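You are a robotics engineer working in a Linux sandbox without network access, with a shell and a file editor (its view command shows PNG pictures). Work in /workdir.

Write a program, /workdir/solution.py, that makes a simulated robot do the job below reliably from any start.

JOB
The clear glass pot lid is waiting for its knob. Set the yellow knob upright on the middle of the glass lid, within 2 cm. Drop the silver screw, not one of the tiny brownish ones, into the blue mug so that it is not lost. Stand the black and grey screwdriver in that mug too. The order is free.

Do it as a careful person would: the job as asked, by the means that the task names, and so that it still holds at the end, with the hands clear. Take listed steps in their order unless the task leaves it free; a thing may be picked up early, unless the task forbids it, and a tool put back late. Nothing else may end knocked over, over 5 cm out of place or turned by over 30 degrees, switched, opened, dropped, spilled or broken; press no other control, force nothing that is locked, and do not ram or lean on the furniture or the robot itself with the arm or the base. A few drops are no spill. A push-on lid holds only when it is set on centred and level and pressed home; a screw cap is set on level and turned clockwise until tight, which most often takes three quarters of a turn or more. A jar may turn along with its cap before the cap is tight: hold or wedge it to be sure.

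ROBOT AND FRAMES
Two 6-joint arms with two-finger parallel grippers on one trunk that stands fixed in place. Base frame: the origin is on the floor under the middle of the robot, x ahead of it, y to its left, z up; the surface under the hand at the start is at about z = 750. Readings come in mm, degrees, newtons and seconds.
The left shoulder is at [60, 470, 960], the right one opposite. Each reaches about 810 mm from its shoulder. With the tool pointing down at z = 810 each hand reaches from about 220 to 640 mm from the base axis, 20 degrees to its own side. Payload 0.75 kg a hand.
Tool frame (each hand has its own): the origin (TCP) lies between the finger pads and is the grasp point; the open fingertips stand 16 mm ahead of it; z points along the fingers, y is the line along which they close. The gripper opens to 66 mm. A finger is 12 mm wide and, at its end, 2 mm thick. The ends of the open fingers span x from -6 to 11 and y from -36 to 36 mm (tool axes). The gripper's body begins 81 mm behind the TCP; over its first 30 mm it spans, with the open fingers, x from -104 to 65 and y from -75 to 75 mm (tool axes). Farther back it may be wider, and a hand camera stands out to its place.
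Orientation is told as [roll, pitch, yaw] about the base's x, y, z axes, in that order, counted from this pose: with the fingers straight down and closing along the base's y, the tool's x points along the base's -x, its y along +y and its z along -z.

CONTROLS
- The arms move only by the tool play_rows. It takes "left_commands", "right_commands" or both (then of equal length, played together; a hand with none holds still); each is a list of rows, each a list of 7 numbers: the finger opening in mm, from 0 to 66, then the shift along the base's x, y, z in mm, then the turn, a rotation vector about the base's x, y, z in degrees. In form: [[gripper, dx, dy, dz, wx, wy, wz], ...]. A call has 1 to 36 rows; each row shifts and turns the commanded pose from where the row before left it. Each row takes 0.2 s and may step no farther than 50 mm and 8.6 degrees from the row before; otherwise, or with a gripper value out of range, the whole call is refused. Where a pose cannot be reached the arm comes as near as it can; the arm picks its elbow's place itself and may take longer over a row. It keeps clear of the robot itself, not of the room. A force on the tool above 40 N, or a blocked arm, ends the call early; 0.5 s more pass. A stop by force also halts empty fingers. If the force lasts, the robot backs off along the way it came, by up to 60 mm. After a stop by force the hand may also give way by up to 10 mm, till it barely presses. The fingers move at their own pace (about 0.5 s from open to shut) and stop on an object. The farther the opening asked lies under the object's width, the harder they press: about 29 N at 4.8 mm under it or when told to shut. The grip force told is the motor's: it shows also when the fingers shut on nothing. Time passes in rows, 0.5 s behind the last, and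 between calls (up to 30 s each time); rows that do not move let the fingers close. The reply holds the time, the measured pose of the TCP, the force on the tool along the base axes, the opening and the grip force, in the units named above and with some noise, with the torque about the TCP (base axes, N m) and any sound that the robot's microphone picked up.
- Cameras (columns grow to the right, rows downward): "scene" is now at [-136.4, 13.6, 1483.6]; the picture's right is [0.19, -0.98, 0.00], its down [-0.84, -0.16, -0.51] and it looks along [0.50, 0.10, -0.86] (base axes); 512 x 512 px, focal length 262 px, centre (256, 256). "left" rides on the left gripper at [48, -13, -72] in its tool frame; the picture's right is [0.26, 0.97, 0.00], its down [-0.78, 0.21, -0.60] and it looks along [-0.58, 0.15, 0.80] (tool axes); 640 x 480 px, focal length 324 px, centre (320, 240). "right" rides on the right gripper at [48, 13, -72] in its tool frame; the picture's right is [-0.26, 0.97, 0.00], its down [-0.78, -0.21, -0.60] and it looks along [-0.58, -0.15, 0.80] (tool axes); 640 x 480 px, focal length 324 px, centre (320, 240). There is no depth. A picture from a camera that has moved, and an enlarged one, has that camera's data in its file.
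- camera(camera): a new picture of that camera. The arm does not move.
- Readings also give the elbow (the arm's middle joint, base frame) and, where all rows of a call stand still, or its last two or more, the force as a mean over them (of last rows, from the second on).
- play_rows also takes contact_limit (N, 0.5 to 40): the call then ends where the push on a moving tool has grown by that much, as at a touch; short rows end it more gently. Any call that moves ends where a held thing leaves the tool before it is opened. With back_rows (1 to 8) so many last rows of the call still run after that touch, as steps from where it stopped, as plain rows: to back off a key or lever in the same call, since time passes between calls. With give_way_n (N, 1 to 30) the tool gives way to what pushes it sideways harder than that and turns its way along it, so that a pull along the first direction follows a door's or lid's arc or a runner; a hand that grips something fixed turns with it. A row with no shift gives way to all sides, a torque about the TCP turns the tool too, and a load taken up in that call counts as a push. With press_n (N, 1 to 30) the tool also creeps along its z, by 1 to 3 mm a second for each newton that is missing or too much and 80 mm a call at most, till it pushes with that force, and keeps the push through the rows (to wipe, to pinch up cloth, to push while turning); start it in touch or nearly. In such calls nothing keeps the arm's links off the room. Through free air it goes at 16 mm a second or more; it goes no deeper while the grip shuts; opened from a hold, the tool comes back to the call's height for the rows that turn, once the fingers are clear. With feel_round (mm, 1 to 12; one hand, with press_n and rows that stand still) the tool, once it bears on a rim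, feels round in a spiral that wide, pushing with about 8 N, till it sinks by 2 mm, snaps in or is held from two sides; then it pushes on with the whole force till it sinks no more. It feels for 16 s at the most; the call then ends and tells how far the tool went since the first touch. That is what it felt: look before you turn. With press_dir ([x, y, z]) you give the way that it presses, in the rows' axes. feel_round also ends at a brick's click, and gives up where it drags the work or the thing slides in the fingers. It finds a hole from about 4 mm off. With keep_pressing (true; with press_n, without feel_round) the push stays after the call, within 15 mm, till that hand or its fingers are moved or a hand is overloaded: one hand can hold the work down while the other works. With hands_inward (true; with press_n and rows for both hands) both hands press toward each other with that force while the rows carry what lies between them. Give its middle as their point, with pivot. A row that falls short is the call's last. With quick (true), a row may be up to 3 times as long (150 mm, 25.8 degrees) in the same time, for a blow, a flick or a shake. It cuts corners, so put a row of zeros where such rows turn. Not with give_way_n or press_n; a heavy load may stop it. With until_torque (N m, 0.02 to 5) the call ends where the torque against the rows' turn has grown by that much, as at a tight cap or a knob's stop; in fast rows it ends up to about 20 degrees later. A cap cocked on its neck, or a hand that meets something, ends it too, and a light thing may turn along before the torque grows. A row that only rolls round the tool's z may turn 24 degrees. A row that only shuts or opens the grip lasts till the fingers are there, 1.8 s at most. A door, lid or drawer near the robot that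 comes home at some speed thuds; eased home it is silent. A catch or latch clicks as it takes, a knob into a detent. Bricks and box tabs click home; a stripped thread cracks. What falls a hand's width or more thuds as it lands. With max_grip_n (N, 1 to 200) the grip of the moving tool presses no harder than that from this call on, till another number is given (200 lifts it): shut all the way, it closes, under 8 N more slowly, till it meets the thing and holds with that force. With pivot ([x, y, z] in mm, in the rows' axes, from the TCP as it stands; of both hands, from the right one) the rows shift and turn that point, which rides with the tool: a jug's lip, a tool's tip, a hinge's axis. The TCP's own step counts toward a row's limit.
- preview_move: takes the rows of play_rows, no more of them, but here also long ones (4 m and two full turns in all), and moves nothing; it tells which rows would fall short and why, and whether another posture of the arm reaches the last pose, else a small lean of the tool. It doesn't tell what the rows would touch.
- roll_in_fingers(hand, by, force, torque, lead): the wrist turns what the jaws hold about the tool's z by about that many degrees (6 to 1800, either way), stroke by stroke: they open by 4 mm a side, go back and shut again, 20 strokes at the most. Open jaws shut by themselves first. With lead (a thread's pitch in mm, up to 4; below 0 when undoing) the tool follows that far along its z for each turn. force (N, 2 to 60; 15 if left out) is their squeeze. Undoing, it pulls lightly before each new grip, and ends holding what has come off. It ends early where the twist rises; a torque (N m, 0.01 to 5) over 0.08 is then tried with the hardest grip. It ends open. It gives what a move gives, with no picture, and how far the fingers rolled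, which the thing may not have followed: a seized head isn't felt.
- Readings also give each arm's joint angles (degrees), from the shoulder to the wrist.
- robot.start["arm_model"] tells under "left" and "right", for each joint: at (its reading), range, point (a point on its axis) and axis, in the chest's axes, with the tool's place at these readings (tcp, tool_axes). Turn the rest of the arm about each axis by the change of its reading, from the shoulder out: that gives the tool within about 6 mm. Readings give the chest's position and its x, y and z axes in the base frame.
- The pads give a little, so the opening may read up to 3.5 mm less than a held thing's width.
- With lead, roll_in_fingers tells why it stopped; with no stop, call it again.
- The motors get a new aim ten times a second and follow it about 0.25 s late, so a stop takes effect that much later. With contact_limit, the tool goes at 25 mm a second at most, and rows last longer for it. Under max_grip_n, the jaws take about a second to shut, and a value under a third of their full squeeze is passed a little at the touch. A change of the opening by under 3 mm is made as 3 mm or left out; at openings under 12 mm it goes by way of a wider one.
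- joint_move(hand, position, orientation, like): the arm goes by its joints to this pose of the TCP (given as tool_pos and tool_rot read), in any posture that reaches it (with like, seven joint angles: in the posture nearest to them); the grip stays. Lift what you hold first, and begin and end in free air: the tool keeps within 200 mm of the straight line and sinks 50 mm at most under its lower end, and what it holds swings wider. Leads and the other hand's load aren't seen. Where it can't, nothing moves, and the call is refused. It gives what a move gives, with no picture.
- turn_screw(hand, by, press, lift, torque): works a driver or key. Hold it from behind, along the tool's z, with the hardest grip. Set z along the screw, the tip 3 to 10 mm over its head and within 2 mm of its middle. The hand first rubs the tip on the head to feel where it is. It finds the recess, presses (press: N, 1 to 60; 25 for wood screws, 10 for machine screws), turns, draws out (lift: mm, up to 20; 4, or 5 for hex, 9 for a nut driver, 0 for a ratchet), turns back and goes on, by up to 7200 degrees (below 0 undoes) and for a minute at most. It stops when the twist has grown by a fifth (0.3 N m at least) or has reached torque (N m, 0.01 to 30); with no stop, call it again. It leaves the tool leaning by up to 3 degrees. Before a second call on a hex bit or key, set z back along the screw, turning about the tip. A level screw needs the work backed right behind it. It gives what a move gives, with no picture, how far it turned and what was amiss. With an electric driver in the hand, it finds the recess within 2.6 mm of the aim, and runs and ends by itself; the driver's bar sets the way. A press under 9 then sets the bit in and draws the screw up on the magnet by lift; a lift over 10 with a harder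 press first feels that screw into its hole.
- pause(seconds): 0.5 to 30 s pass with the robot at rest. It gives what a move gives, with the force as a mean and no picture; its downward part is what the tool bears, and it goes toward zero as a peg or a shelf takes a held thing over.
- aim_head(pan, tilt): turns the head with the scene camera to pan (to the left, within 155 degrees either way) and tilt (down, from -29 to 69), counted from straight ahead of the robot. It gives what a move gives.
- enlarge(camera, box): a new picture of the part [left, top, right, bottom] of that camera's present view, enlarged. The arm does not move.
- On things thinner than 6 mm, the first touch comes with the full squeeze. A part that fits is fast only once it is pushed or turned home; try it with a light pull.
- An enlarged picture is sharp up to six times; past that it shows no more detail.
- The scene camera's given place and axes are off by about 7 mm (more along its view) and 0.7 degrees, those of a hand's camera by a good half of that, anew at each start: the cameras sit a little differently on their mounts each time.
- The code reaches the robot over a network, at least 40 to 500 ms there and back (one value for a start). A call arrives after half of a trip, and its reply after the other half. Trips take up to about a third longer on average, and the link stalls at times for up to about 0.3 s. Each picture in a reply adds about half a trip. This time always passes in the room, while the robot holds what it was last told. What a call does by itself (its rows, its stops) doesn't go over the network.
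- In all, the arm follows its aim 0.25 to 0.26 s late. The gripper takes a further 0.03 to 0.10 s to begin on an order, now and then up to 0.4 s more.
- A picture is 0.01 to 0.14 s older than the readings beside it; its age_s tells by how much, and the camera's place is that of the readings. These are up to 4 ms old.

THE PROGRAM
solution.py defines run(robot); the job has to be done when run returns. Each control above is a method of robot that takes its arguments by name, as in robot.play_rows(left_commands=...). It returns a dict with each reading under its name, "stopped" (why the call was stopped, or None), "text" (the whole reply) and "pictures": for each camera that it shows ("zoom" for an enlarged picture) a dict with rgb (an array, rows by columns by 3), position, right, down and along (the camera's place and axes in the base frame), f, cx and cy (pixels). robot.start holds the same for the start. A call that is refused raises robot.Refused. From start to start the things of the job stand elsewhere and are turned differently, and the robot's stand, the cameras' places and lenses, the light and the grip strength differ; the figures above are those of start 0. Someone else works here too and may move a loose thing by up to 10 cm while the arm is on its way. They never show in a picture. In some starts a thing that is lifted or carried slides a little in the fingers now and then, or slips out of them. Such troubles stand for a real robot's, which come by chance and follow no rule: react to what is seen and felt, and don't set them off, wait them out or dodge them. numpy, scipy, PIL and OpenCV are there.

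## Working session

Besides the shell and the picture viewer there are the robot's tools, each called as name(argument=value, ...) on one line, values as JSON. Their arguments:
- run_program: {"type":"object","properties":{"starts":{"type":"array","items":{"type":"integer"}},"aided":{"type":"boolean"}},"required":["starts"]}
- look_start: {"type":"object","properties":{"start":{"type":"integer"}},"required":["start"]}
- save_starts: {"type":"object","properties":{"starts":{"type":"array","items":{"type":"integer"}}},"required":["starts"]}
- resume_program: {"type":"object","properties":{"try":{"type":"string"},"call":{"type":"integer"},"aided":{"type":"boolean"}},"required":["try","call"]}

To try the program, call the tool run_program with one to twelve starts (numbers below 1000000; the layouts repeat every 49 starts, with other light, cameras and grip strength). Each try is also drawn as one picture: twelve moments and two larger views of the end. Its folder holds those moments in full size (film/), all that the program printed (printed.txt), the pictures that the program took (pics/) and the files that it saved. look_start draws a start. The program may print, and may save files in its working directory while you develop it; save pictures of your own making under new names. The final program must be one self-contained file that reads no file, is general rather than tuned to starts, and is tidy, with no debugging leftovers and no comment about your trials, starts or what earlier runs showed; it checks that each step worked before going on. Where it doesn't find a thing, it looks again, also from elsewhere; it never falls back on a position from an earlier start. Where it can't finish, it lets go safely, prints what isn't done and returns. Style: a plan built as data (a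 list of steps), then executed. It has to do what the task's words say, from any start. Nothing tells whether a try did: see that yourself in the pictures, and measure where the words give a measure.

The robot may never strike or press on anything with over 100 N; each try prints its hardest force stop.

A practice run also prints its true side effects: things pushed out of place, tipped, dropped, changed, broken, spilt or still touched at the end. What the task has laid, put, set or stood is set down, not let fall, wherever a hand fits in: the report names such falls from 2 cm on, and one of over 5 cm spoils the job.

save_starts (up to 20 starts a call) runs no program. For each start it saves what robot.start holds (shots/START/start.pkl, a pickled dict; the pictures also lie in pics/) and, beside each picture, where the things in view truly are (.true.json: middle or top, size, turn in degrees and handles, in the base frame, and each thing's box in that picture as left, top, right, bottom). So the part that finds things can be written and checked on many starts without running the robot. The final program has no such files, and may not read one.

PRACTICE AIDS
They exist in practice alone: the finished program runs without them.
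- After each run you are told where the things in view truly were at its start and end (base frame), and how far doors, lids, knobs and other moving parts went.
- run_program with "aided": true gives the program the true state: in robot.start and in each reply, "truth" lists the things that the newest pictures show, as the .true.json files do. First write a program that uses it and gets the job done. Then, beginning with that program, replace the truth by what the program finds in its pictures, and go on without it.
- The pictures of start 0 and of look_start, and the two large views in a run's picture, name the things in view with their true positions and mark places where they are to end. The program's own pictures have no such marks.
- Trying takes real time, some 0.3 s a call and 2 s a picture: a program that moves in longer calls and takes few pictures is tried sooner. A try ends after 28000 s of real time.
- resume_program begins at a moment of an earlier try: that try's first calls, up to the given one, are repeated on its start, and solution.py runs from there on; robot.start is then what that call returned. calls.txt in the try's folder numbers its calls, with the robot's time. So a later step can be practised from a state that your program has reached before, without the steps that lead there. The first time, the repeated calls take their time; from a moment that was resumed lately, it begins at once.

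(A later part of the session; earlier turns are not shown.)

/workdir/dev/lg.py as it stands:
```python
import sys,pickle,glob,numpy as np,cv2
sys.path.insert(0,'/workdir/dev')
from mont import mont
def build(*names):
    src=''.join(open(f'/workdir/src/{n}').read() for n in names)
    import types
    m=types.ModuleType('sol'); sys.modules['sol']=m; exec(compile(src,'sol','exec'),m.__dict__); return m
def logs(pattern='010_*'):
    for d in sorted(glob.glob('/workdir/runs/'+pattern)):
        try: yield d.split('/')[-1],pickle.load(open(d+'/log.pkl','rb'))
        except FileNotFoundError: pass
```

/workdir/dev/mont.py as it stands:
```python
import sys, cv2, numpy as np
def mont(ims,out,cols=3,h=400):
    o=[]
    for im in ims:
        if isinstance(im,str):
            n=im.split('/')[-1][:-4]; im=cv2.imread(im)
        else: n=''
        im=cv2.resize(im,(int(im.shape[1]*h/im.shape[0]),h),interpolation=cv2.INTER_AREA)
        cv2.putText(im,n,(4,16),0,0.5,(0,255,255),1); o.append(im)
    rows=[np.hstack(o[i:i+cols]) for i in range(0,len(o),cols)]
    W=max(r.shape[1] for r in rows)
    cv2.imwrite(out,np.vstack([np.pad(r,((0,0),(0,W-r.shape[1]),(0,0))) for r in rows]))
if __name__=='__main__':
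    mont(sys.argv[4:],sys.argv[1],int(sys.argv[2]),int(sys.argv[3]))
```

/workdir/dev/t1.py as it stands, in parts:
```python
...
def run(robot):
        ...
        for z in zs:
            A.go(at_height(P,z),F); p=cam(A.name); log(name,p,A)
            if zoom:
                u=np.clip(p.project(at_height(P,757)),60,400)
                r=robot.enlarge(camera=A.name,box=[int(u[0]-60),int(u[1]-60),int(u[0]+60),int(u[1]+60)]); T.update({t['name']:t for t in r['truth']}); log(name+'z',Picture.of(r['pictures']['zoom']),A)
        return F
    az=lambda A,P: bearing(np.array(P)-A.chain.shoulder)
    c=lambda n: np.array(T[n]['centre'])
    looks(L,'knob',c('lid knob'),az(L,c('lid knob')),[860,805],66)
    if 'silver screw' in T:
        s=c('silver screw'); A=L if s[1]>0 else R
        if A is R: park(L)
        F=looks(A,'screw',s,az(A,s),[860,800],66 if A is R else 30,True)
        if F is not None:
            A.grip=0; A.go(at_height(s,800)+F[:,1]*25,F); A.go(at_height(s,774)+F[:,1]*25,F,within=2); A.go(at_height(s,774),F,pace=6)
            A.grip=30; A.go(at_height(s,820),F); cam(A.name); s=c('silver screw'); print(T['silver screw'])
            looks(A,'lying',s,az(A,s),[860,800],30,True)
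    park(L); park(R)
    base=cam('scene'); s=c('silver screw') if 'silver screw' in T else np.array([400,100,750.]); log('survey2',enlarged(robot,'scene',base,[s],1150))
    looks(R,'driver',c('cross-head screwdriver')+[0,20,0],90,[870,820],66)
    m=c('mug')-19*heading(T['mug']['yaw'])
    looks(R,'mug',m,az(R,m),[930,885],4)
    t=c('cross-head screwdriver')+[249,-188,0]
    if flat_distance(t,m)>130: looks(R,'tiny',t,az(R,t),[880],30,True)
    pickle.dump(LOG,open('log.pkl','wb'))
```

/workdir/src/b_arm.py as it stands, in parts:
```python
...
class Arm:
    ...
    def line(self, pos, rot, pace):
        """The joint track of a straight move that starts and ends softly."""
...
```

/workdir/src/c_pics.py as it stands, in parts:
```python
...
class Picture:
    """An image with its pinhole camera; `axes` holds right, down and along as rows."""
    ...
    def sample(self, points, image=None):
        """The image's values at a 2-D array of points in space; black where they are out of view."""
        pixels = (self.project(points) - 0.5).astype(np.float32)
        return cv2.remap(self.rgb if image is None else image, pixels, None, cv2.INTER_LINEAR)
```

View /workdir/view/a.png

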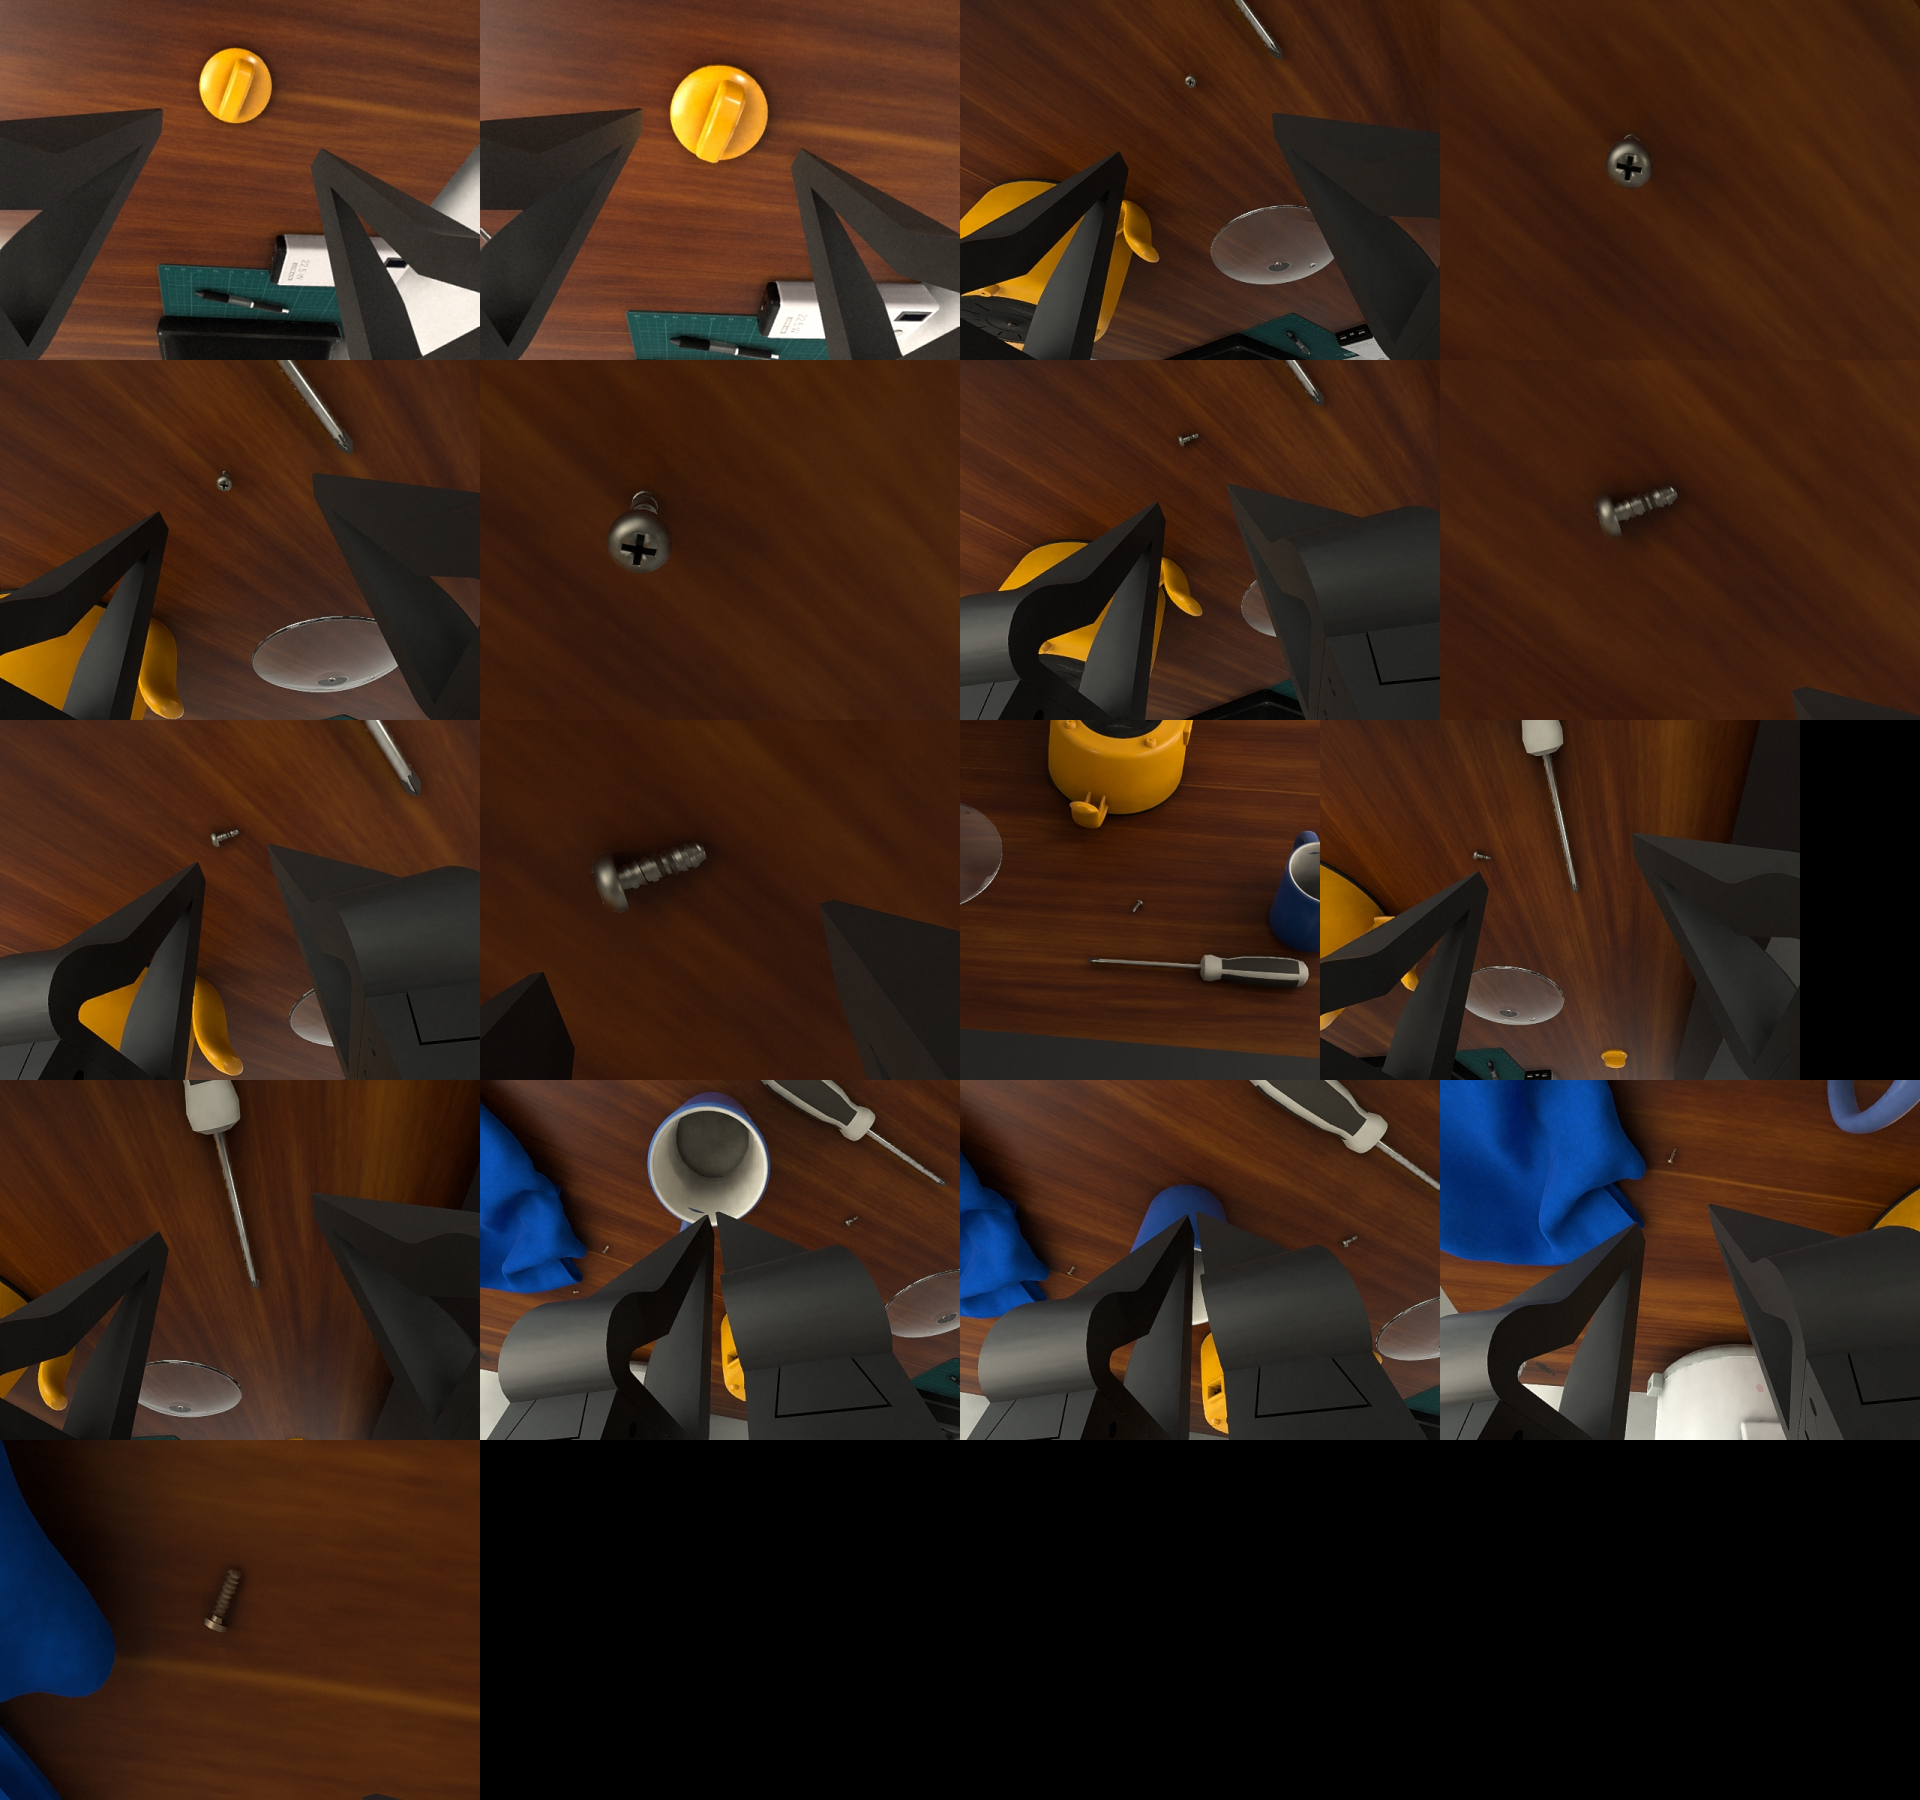

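View /workdir/view/b.png

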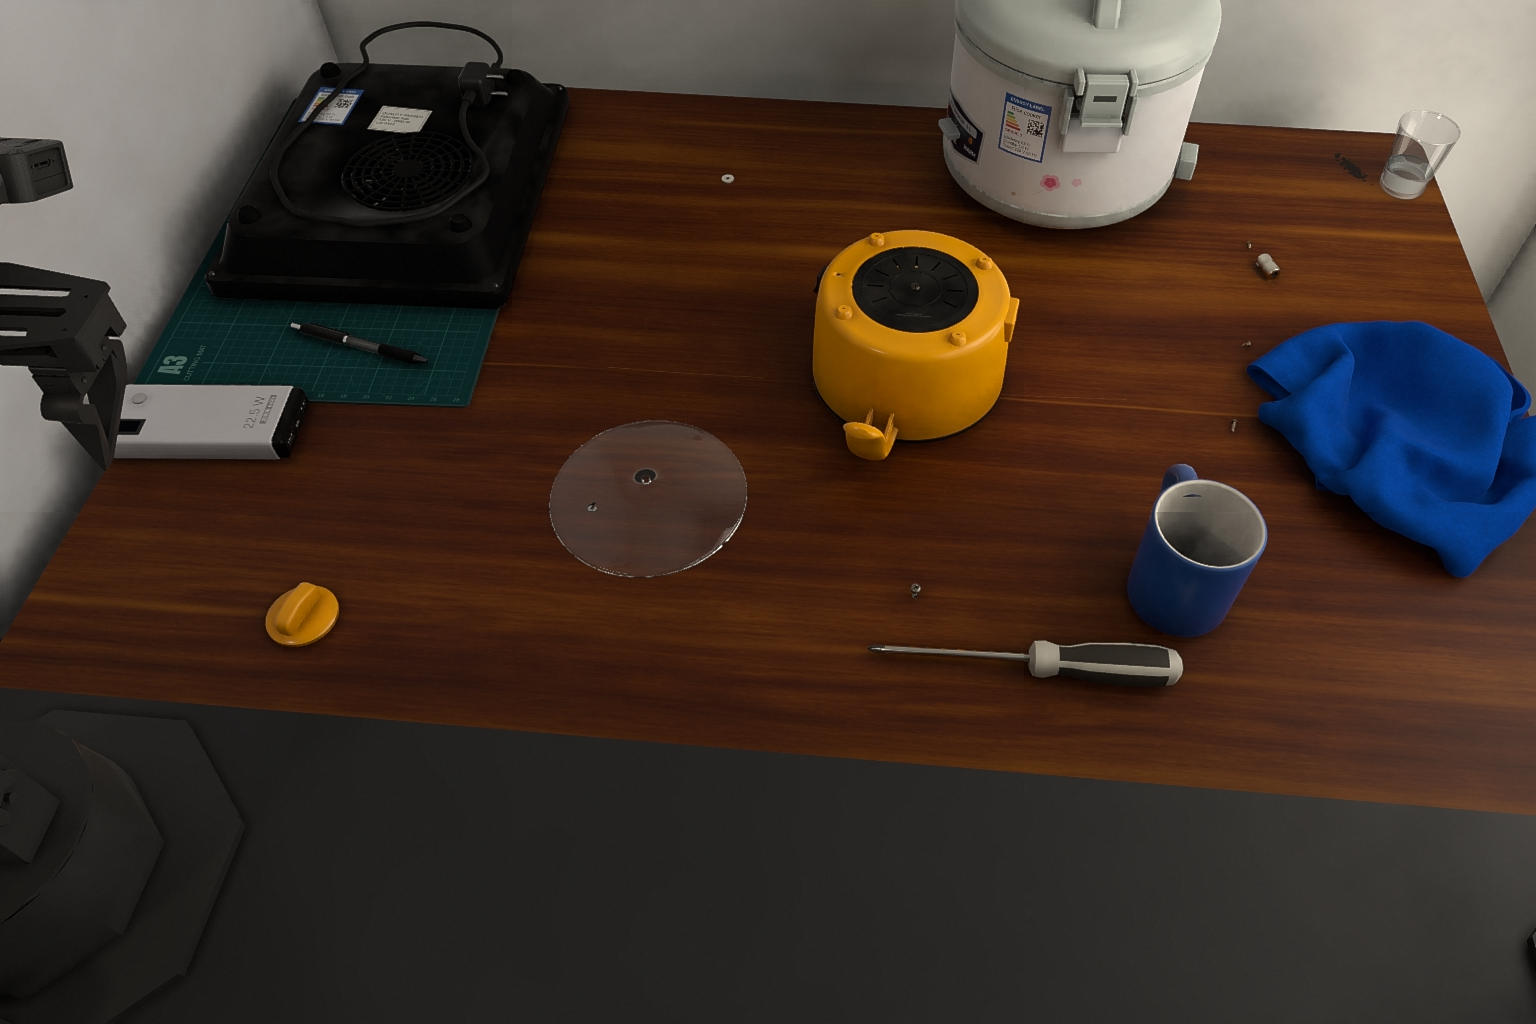

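```bash
cd /workdir && python3 - <<'E'
import sys; sys.path.insert(0,'/workdir/dev')
from lg import *
S=build('a_base.py','b_arm.py','c_pics.py')
ims=[];ims2=[]
for n,L in logs():
    P=S.Picture(**L[1][1])
    xs=np.arange(800,180,-1.);ys=np.arange(600,-420,-1.)
    X,Y=np.meshgrid(xs,ys,indexing='ij'); im=P.sample(np.dstack([X,Y,X*0+755]))[...,::-1].copy()
    cv2.putText(im,n,(5,600),0,1,(255,255,255),2); ims.append(im)
    for tag,k in (('knob',1),('screwz',1),('lyingz',1),('driver',1),('mug',0),('mug',1),('tinyz',0)):
        ims2.append([P for t,P,A,T in L if t==tag][k]['rgb'][...,::-1])
mont(ims,'view/a.png',2,460)
mont(ims2,'view/b.png',7,215)
E
```

```text
(no output)
```

View /workdir/view/a.png

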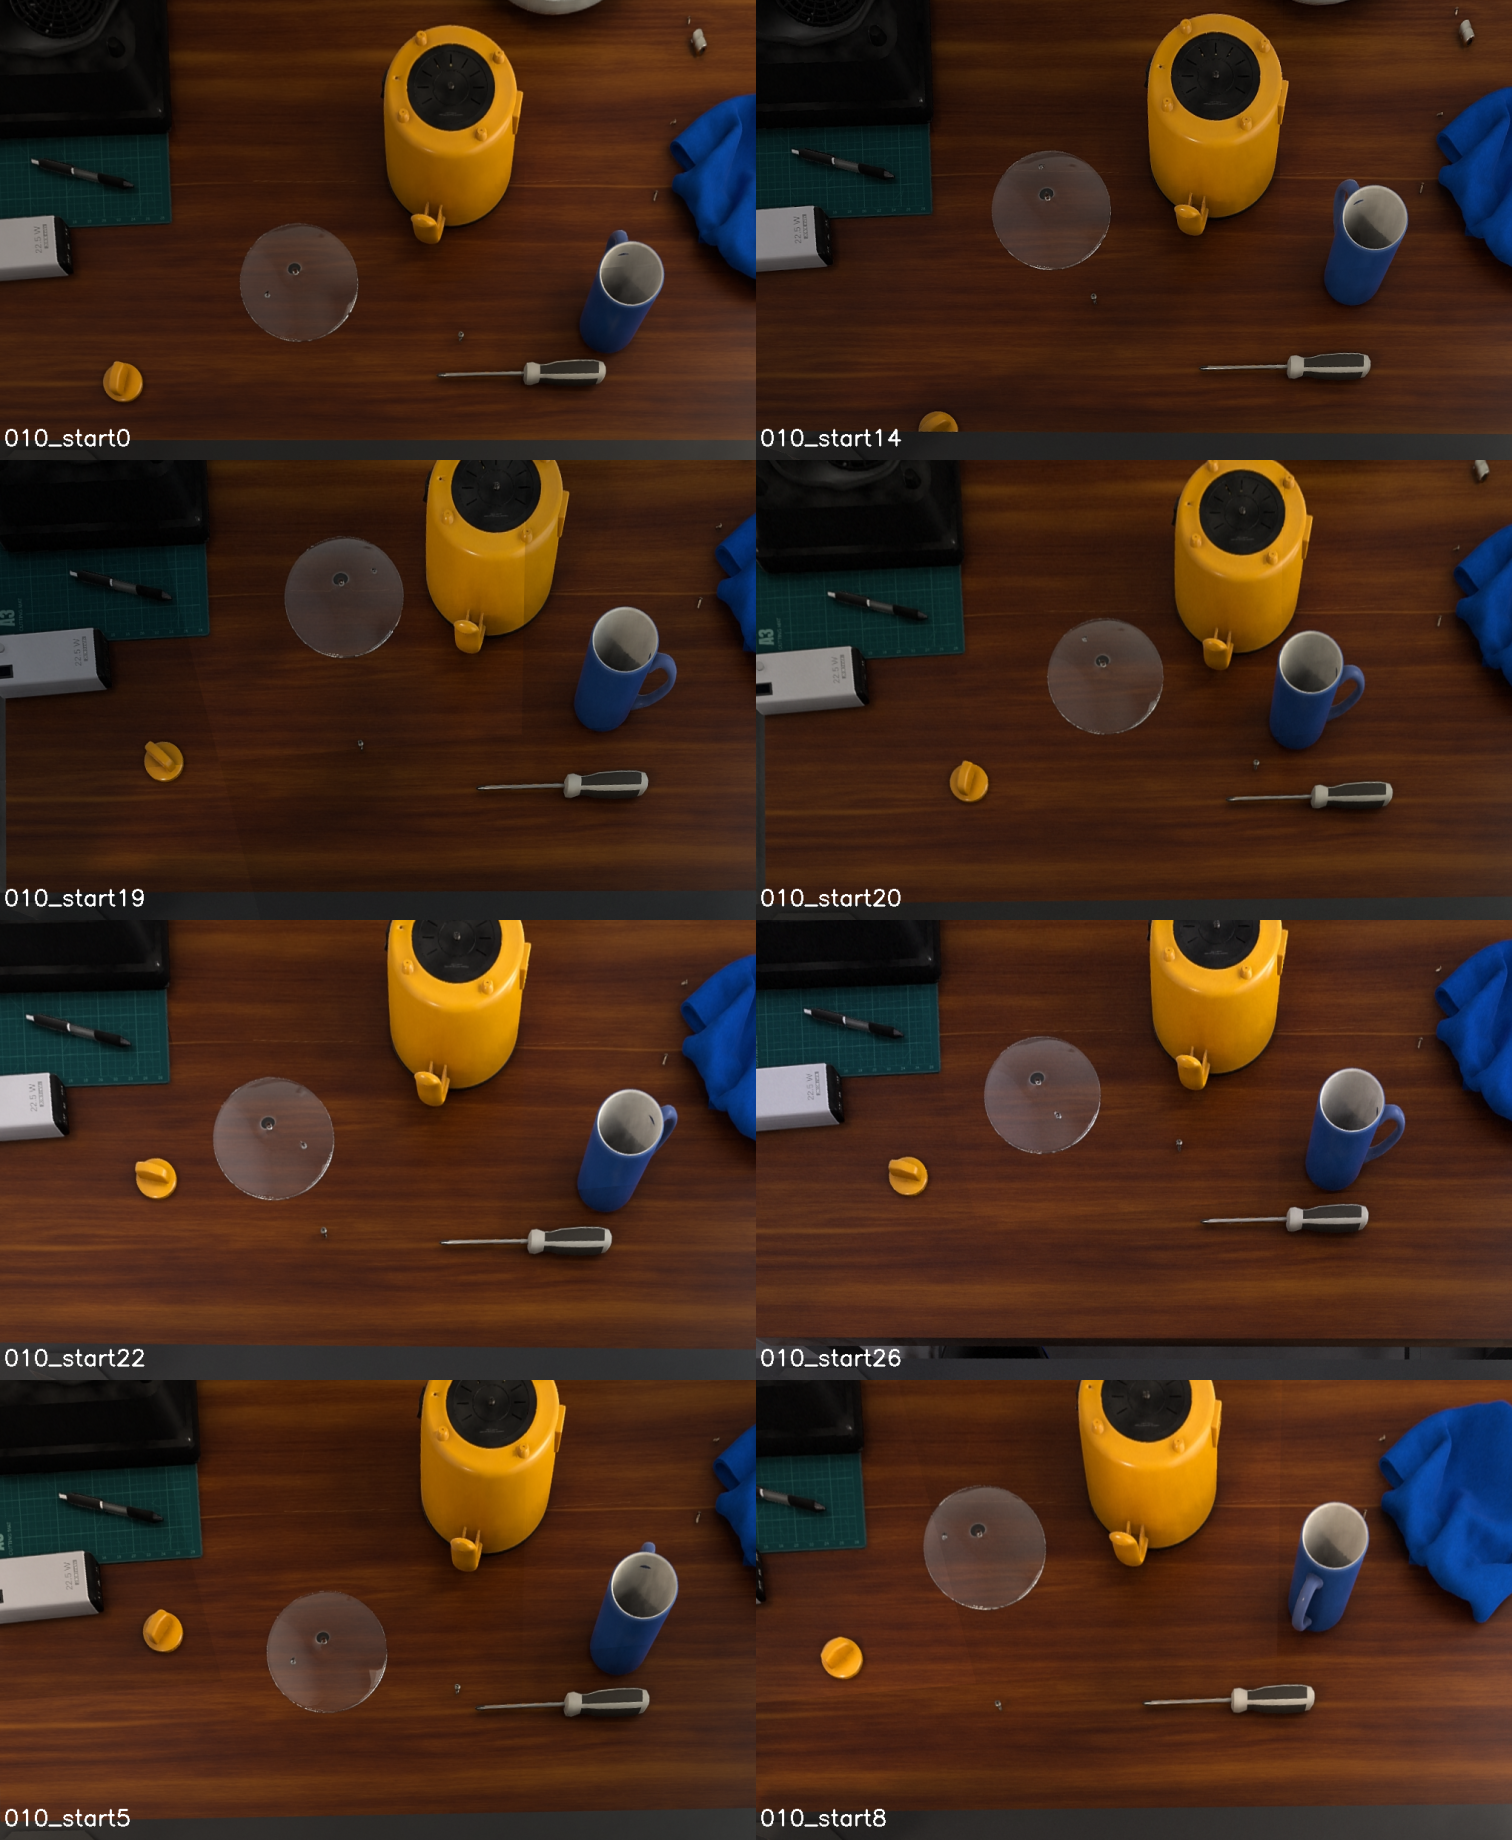

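View /workdir/view/b.png

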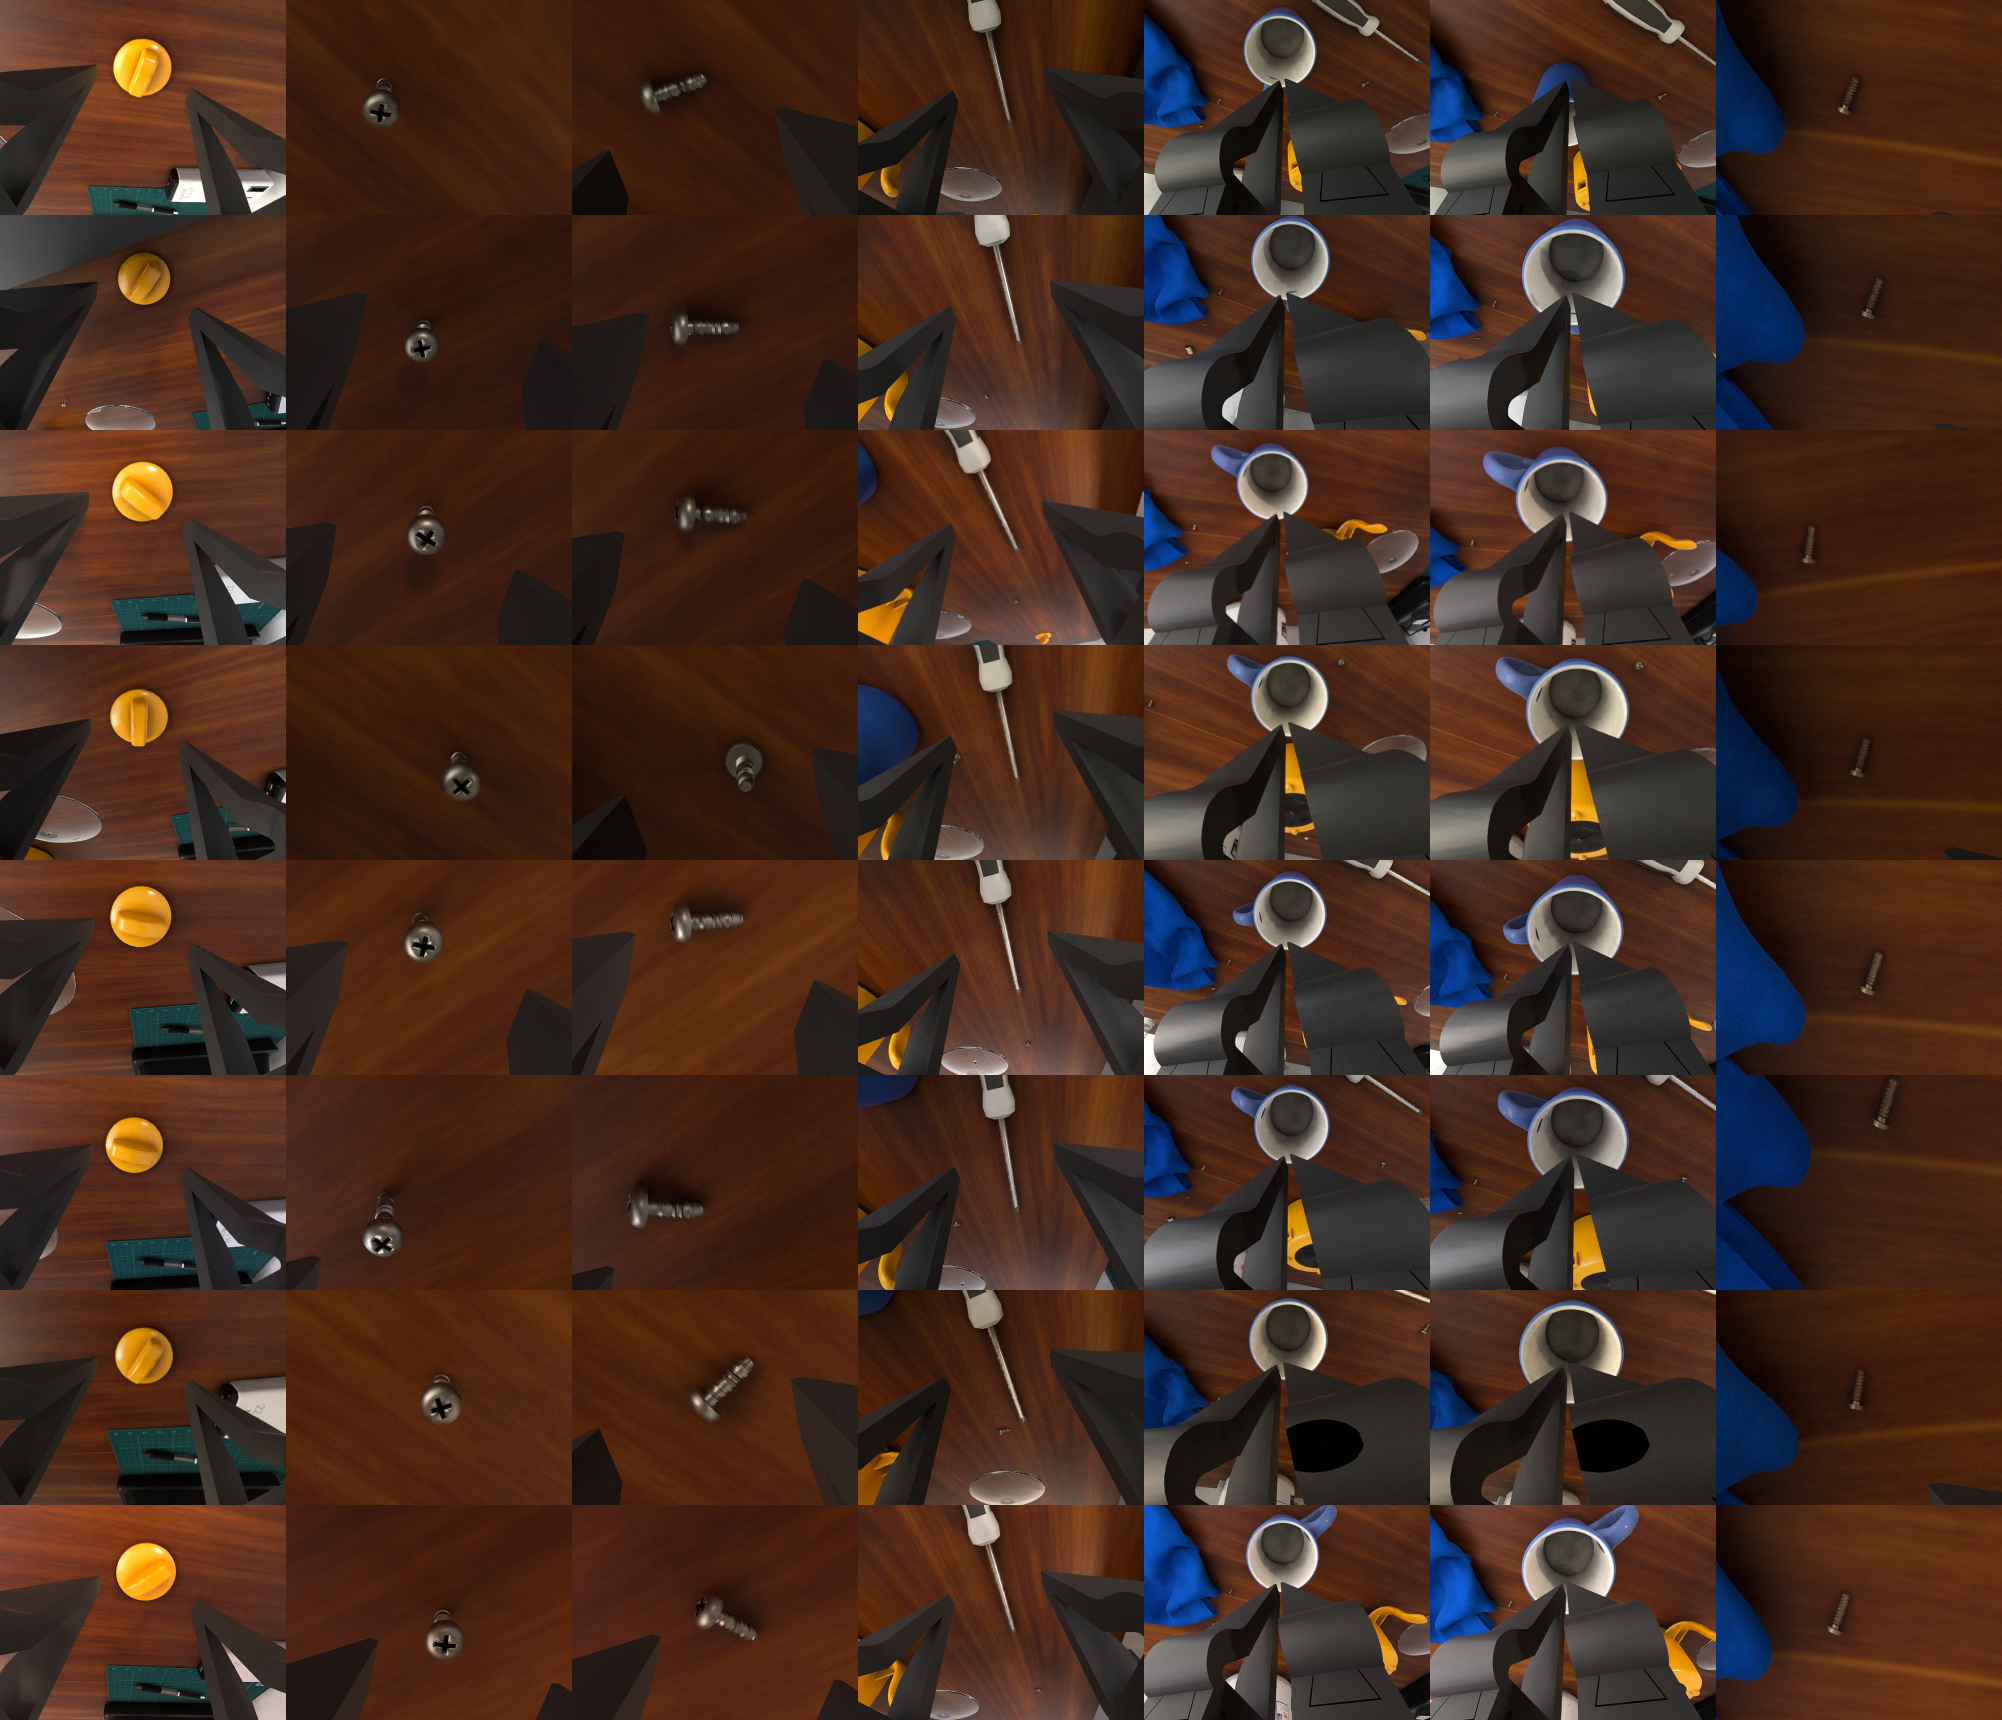

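```bash
cd /workdir && python3 - <<'E'
import sys; sys.path.insert(0,'/workdir/dev')
from lg import *
S=build('a_base.py','b_arm.py','c_pics.py')
np.set_printoptions(precision=2,suppress=True,linewidth=200)
def feats(rgb):
    R,G,B=np.moveaxis(rgb.astype(np.float32),-1,0)
    return (R-B)/(R+B+8),(G-B)/(R+8),G/(R+4),G
def disc(P,c,r0,r1,z):
    a,r=np.meshgrid(np.linspace(0,6.28,60),np.linspace(r0,r1,10)); pts=np.dstack([c[0]+r*np.cos(a),c[1]+r*np.sin(a),0*a+z]); return P.sample(pts)
ims=[]
for n,L in logs():
    P=S.Picture(**L[1][1]); T=L[1][3]
    xs=np.arange(600,240,-1.);ys=np.arange(500,-250,-1.)
    X,Y=np.meshgrid(xs,ys,indexing='ij'); im=P.sample(np.dstack([X,Y,X*0+755]))
    w,y,g,G=feats(im); m=(w>.35)&(y<.45)
    print(n,'wood w',np.percentile(w[m],[1,10,50,90]),'y',np.percentile(feats(disc(P,[330,200],0,90,750))[1],[50,90,99]),'G',np.percentile(G[m],[10,50,99]))
    f=feats(disc(P,T['glass lid']['centre'],30,65,760)); print('   lid w',np.percentile(f[0],[10,50,90]),end=' ')
    Pk=S.Picture(**L[3][1]); f=feats(Pk.rgb[130:170,300:335]); print('hand knob y',np.percentile(f[1],[1,10,50]),'G',np.percentile(f[3],[1,50]),'wood y',np.percentile(feats(Pk.rgb[60:140,420:])[1],[50,99.5]),np.percentile(feats(Pk.rgb[60:140,420:])[3],[50,99.5]))
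    if n[9:] in('19','14','26'):
        for q in (im,L[3][1]['rgb'],[P for t,P,A,T in L if t=='driver'][1]['rgb']):
            w,y,g,G=feats(cv2.GaussianBlur(q,(0,0),.8))
            ims+= [cv2.applyColorMap(np.uint8(np.clip(v*255/.9,0,255)),cv2.COLORMAP_TURBO) for v in (w,y)]
mont(ims,'view/a.png',6,200)
E
```

```text
010_start0 wood w [0.46 0.52 0.59 0.66] y [0.23 0.28 0.3 ] G [22. 28. 48.]
   lid w [0.2  0.24 0.28] hand knob y [0.35 0.5  0.61] G [134. 181.] wood y [0.18 0.24] [56. 68.]
010_start14 wood w [0.42 0.49 0.57 0.64] y [0.23 0.27 0.3 ] G [20. 27. 41.]
   lid w [0.15 0.19 0.27] hand knob y [0.34 0.44 0.55] G [ 65. 108.] wood y [0.17 0.26] [44. 56.]
010_start19 wood w [0.44 0.5  0.57 0.65] y [0.2  0.28 0.31] G [19. 25. 43.]
   lid w [0.11 0.15 0.2 ] hand knob y [0.27 0.52 0.59] G [111. 185.] wood y [0.19 0.26] [52. 63.]
010_start20 wood w [0.45 0.5  0.57 0.64] y [0.22 0.28 0.31] G [24. 30. 48.]
   lid w [0.14 0.22 0.33] hand knob y [0.27 0.43 0.59] G [ 77.  133.5] wood y [0.2  0.27] [56. 70.]
010_start22 wood w [0.41 0.46 0.55 0.63] y [0.19 0.26 0.28] G [32. 41. 63.]
   lid w [0.13 0.21 0.26] hand knob y [0.38 0.5  0.56] G [104.99 156.  ] wood y [0.15 0.19] [47. 54.]
010_start26 wood w [0.39 0.44 0.52 0.61] y [0.18 0.25 0.28] G [32. 39. 60.]
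   lid w [0.09 0.14 0.3 ] hand knob y [0.43 0.46 0.53] G [ 77. 100.] wood y [0.16 0.23] [52. 64.]
010_start5 wood w [0.4  0.51 0.6  0.68] y [0.21 0.27 0.3 ] G [26. 34. 61.]
   lid w [0.21 0.28 0.33] hand knob y [0.38 0.5  0.59] G [105. 136.] wood y [0.17 0.22] [42. 50.]
010_start8 wood w [0.45 0.52 0.59 0.66] y [0.21 0.28 0.3 ] G [31. 38. 63.]
   lid w [0.17 0.25 0.31] hand knob y [0.5  0.56 0.6 ] G [132.99 161.  ] wood y [0.19 0.24] [53. 65.]
```

View /workdir/view/a.png

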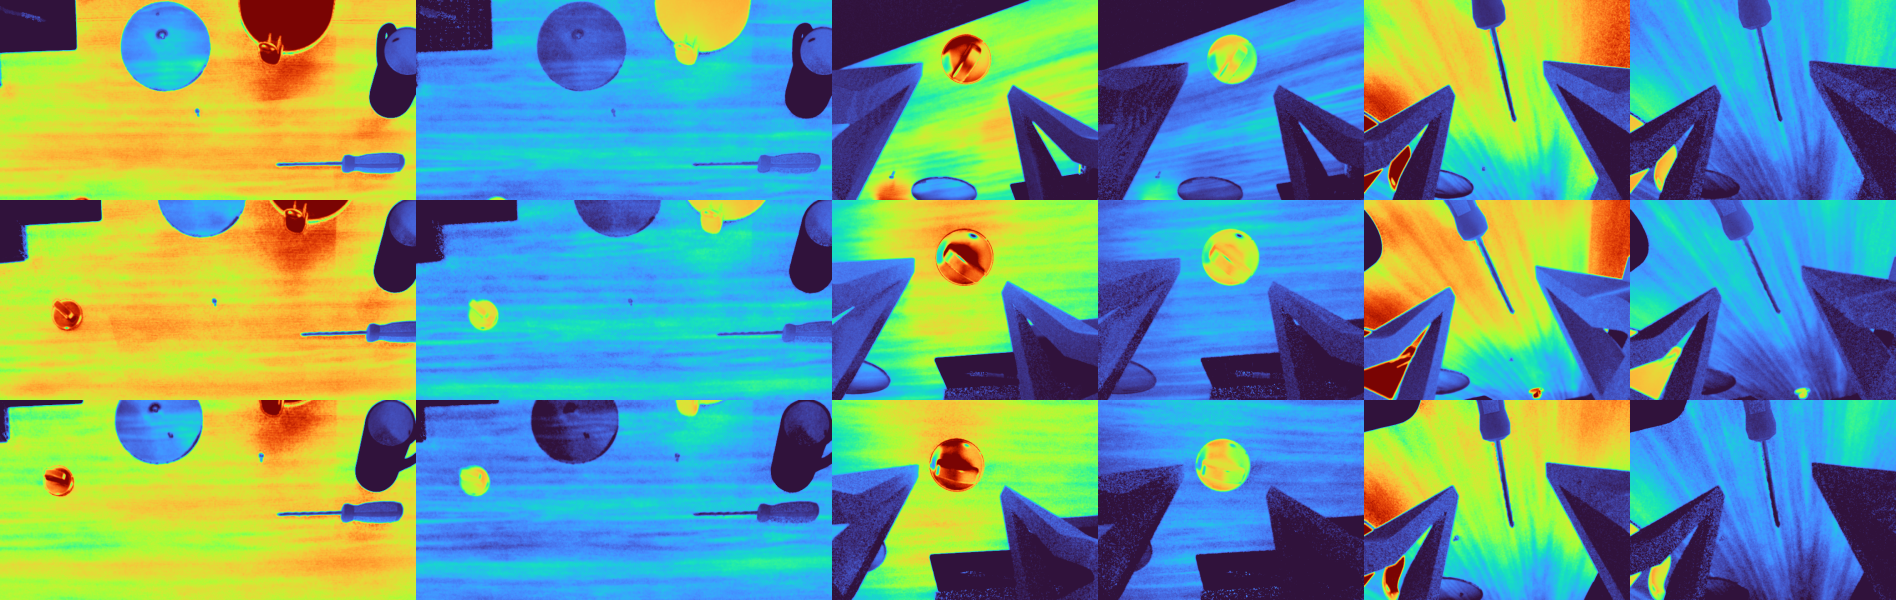

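```bash
cd /workdir && python3 - <<'E'
import sys; sys.path.insert(0,'/workdir/dev')
from lg import *
S=build('a_base.py','b_arm.py','c_pics.py')
np.set_printoptions(precision=1,suppress=True,linewidth=200)
ims=[];tips=[]
for n,L in logs():
    prev=None
    for t,P,A,T in L:
        cur={k:np.array(T[k]['centre']) for k in ('mug','lid knob','glass lid','cross-head screwdriver') if k in T}
        if prev:
            for k in prev:
                if np.linalg.norm(cur[k]-prev[k])>2: print(n,k,prev[k],cur[k],'seen at',t,A and A[1],'before',pt,pA and pA[1])
        prev,pt,pA=cur,t,A
    if n[9:] in('0','26'):
        P=S.Picture(**L[1][1]); c=L[1][3]['cross-head screwdriver']['centre']; print(L[1][3]['cross-head screwdriver'],L[1][3]['lid knob'],L[1][3]['silver screw'])
        X,Y=np.meshgrid(c[0]+np.arange(35,-35,-.2),c[1]+np.arange(130,-130,-.2),indexing='ij'); im=P.sample(np.dstack([X,Y,X*0+762]))[...,::-1].copy()
        for k in range(0,1300,50): cv2.line(im,(k,0),(k,12 if k%250 else 25),(0,255,255),1)
        ims.append(im)
    for tag in ('knob','lying','mug'):
        t,P,A,T=[l for l in L if l[0]==tag][1]; P=S.Picture(**P); _,pos,rot,w=A
        X,Y=np.meshgrid(np.arange(20,-20,-.2),np.arange(-45,45,.2),indexing='ij'); im=P.sample(pos+np.dstack([X,Y,X*0+16])@rot.T)[...,::-1].copy()
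        im=np.uint8(np.clip(im*1.8,0,255))
        for s in(-1,1): cv2.drawMarker(im,(int((45+s*w/2)*5),100),(0,255,0),0,14)
        cv2.putText(im,f'{A[0]} {w}',(4,16),0,.5,(0,255,255)); tips.append(im)
cv2.imwrite('view/a.png',np.vstack(ims)); mont(tips[:15],'view/b.png',3,200)
E
```

```text
010_start0 mug [ 389. -221.  797.] [ 450. -199.  797.] seen at mug [ 370.4 -222.8  886.3] before mug [ 368.8 -223.1  929.8]
{'name': 'cross-head screwdriver', 'centre': [300.0, -102.0, 762.0], 'size': [28.0, 28.0, 225.0], 'yaw': 0.0, 'tilt': 88, 'foot_top_z': [745.0, 779.0]} {'name': 'lid knob', 'centre': [293.0, 435.0, 762.0], 'size': [49.0, 52.0, 24.0], 'yaw': 167.0, 'tilt': 0, 'foot_top_z': [750.0, 773.0]} {'name': 'silver screw', 'centre': [352.0, -23.0, 757.0], 'size': [8.0, 8.0, 15.0], 'yaw': -56.0, 'tilt': 0, 'foot_top_z': [750.0, 765.0]}
010_start20 mug [ 460. -158.  797.] [ 471. -164.  798.] seen at screw [394.4 -79.9 801.4] before screwz [397.3 -82.5 862.1]
010_start20 mug [ 471. -164.  797.] [ 473. -166.  798.] seen at lying [411.3 -92.4 800.1] before lyingz [413.5 -93.7 862.7]
{'name': 'cross-head screwdriver', 'centre': [400.0, -102.0, 762.0], 'size': [28.0, 28.0, 225.0], 'yaw': 0.0, 'tilt': 88, 'foot_top_z': [745.0, 779.0]} {'name': 'lid knob', 'centre': [466.0, 413.0, 762.0], 'size': [49.0, 52.0, 24.0], 'yaw': 77.0, 'tilt': 0, 'foot_top_z': [750.0, 773.0]} {'name': 'silver screw', 'centre': [504.0, 39.0, 757.0], 'size': [8.0, 8.0, 15.0], 'yaw': -74.0, 'tilt': 0, 'foot_top_z': [750.0, 765.0]}
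```

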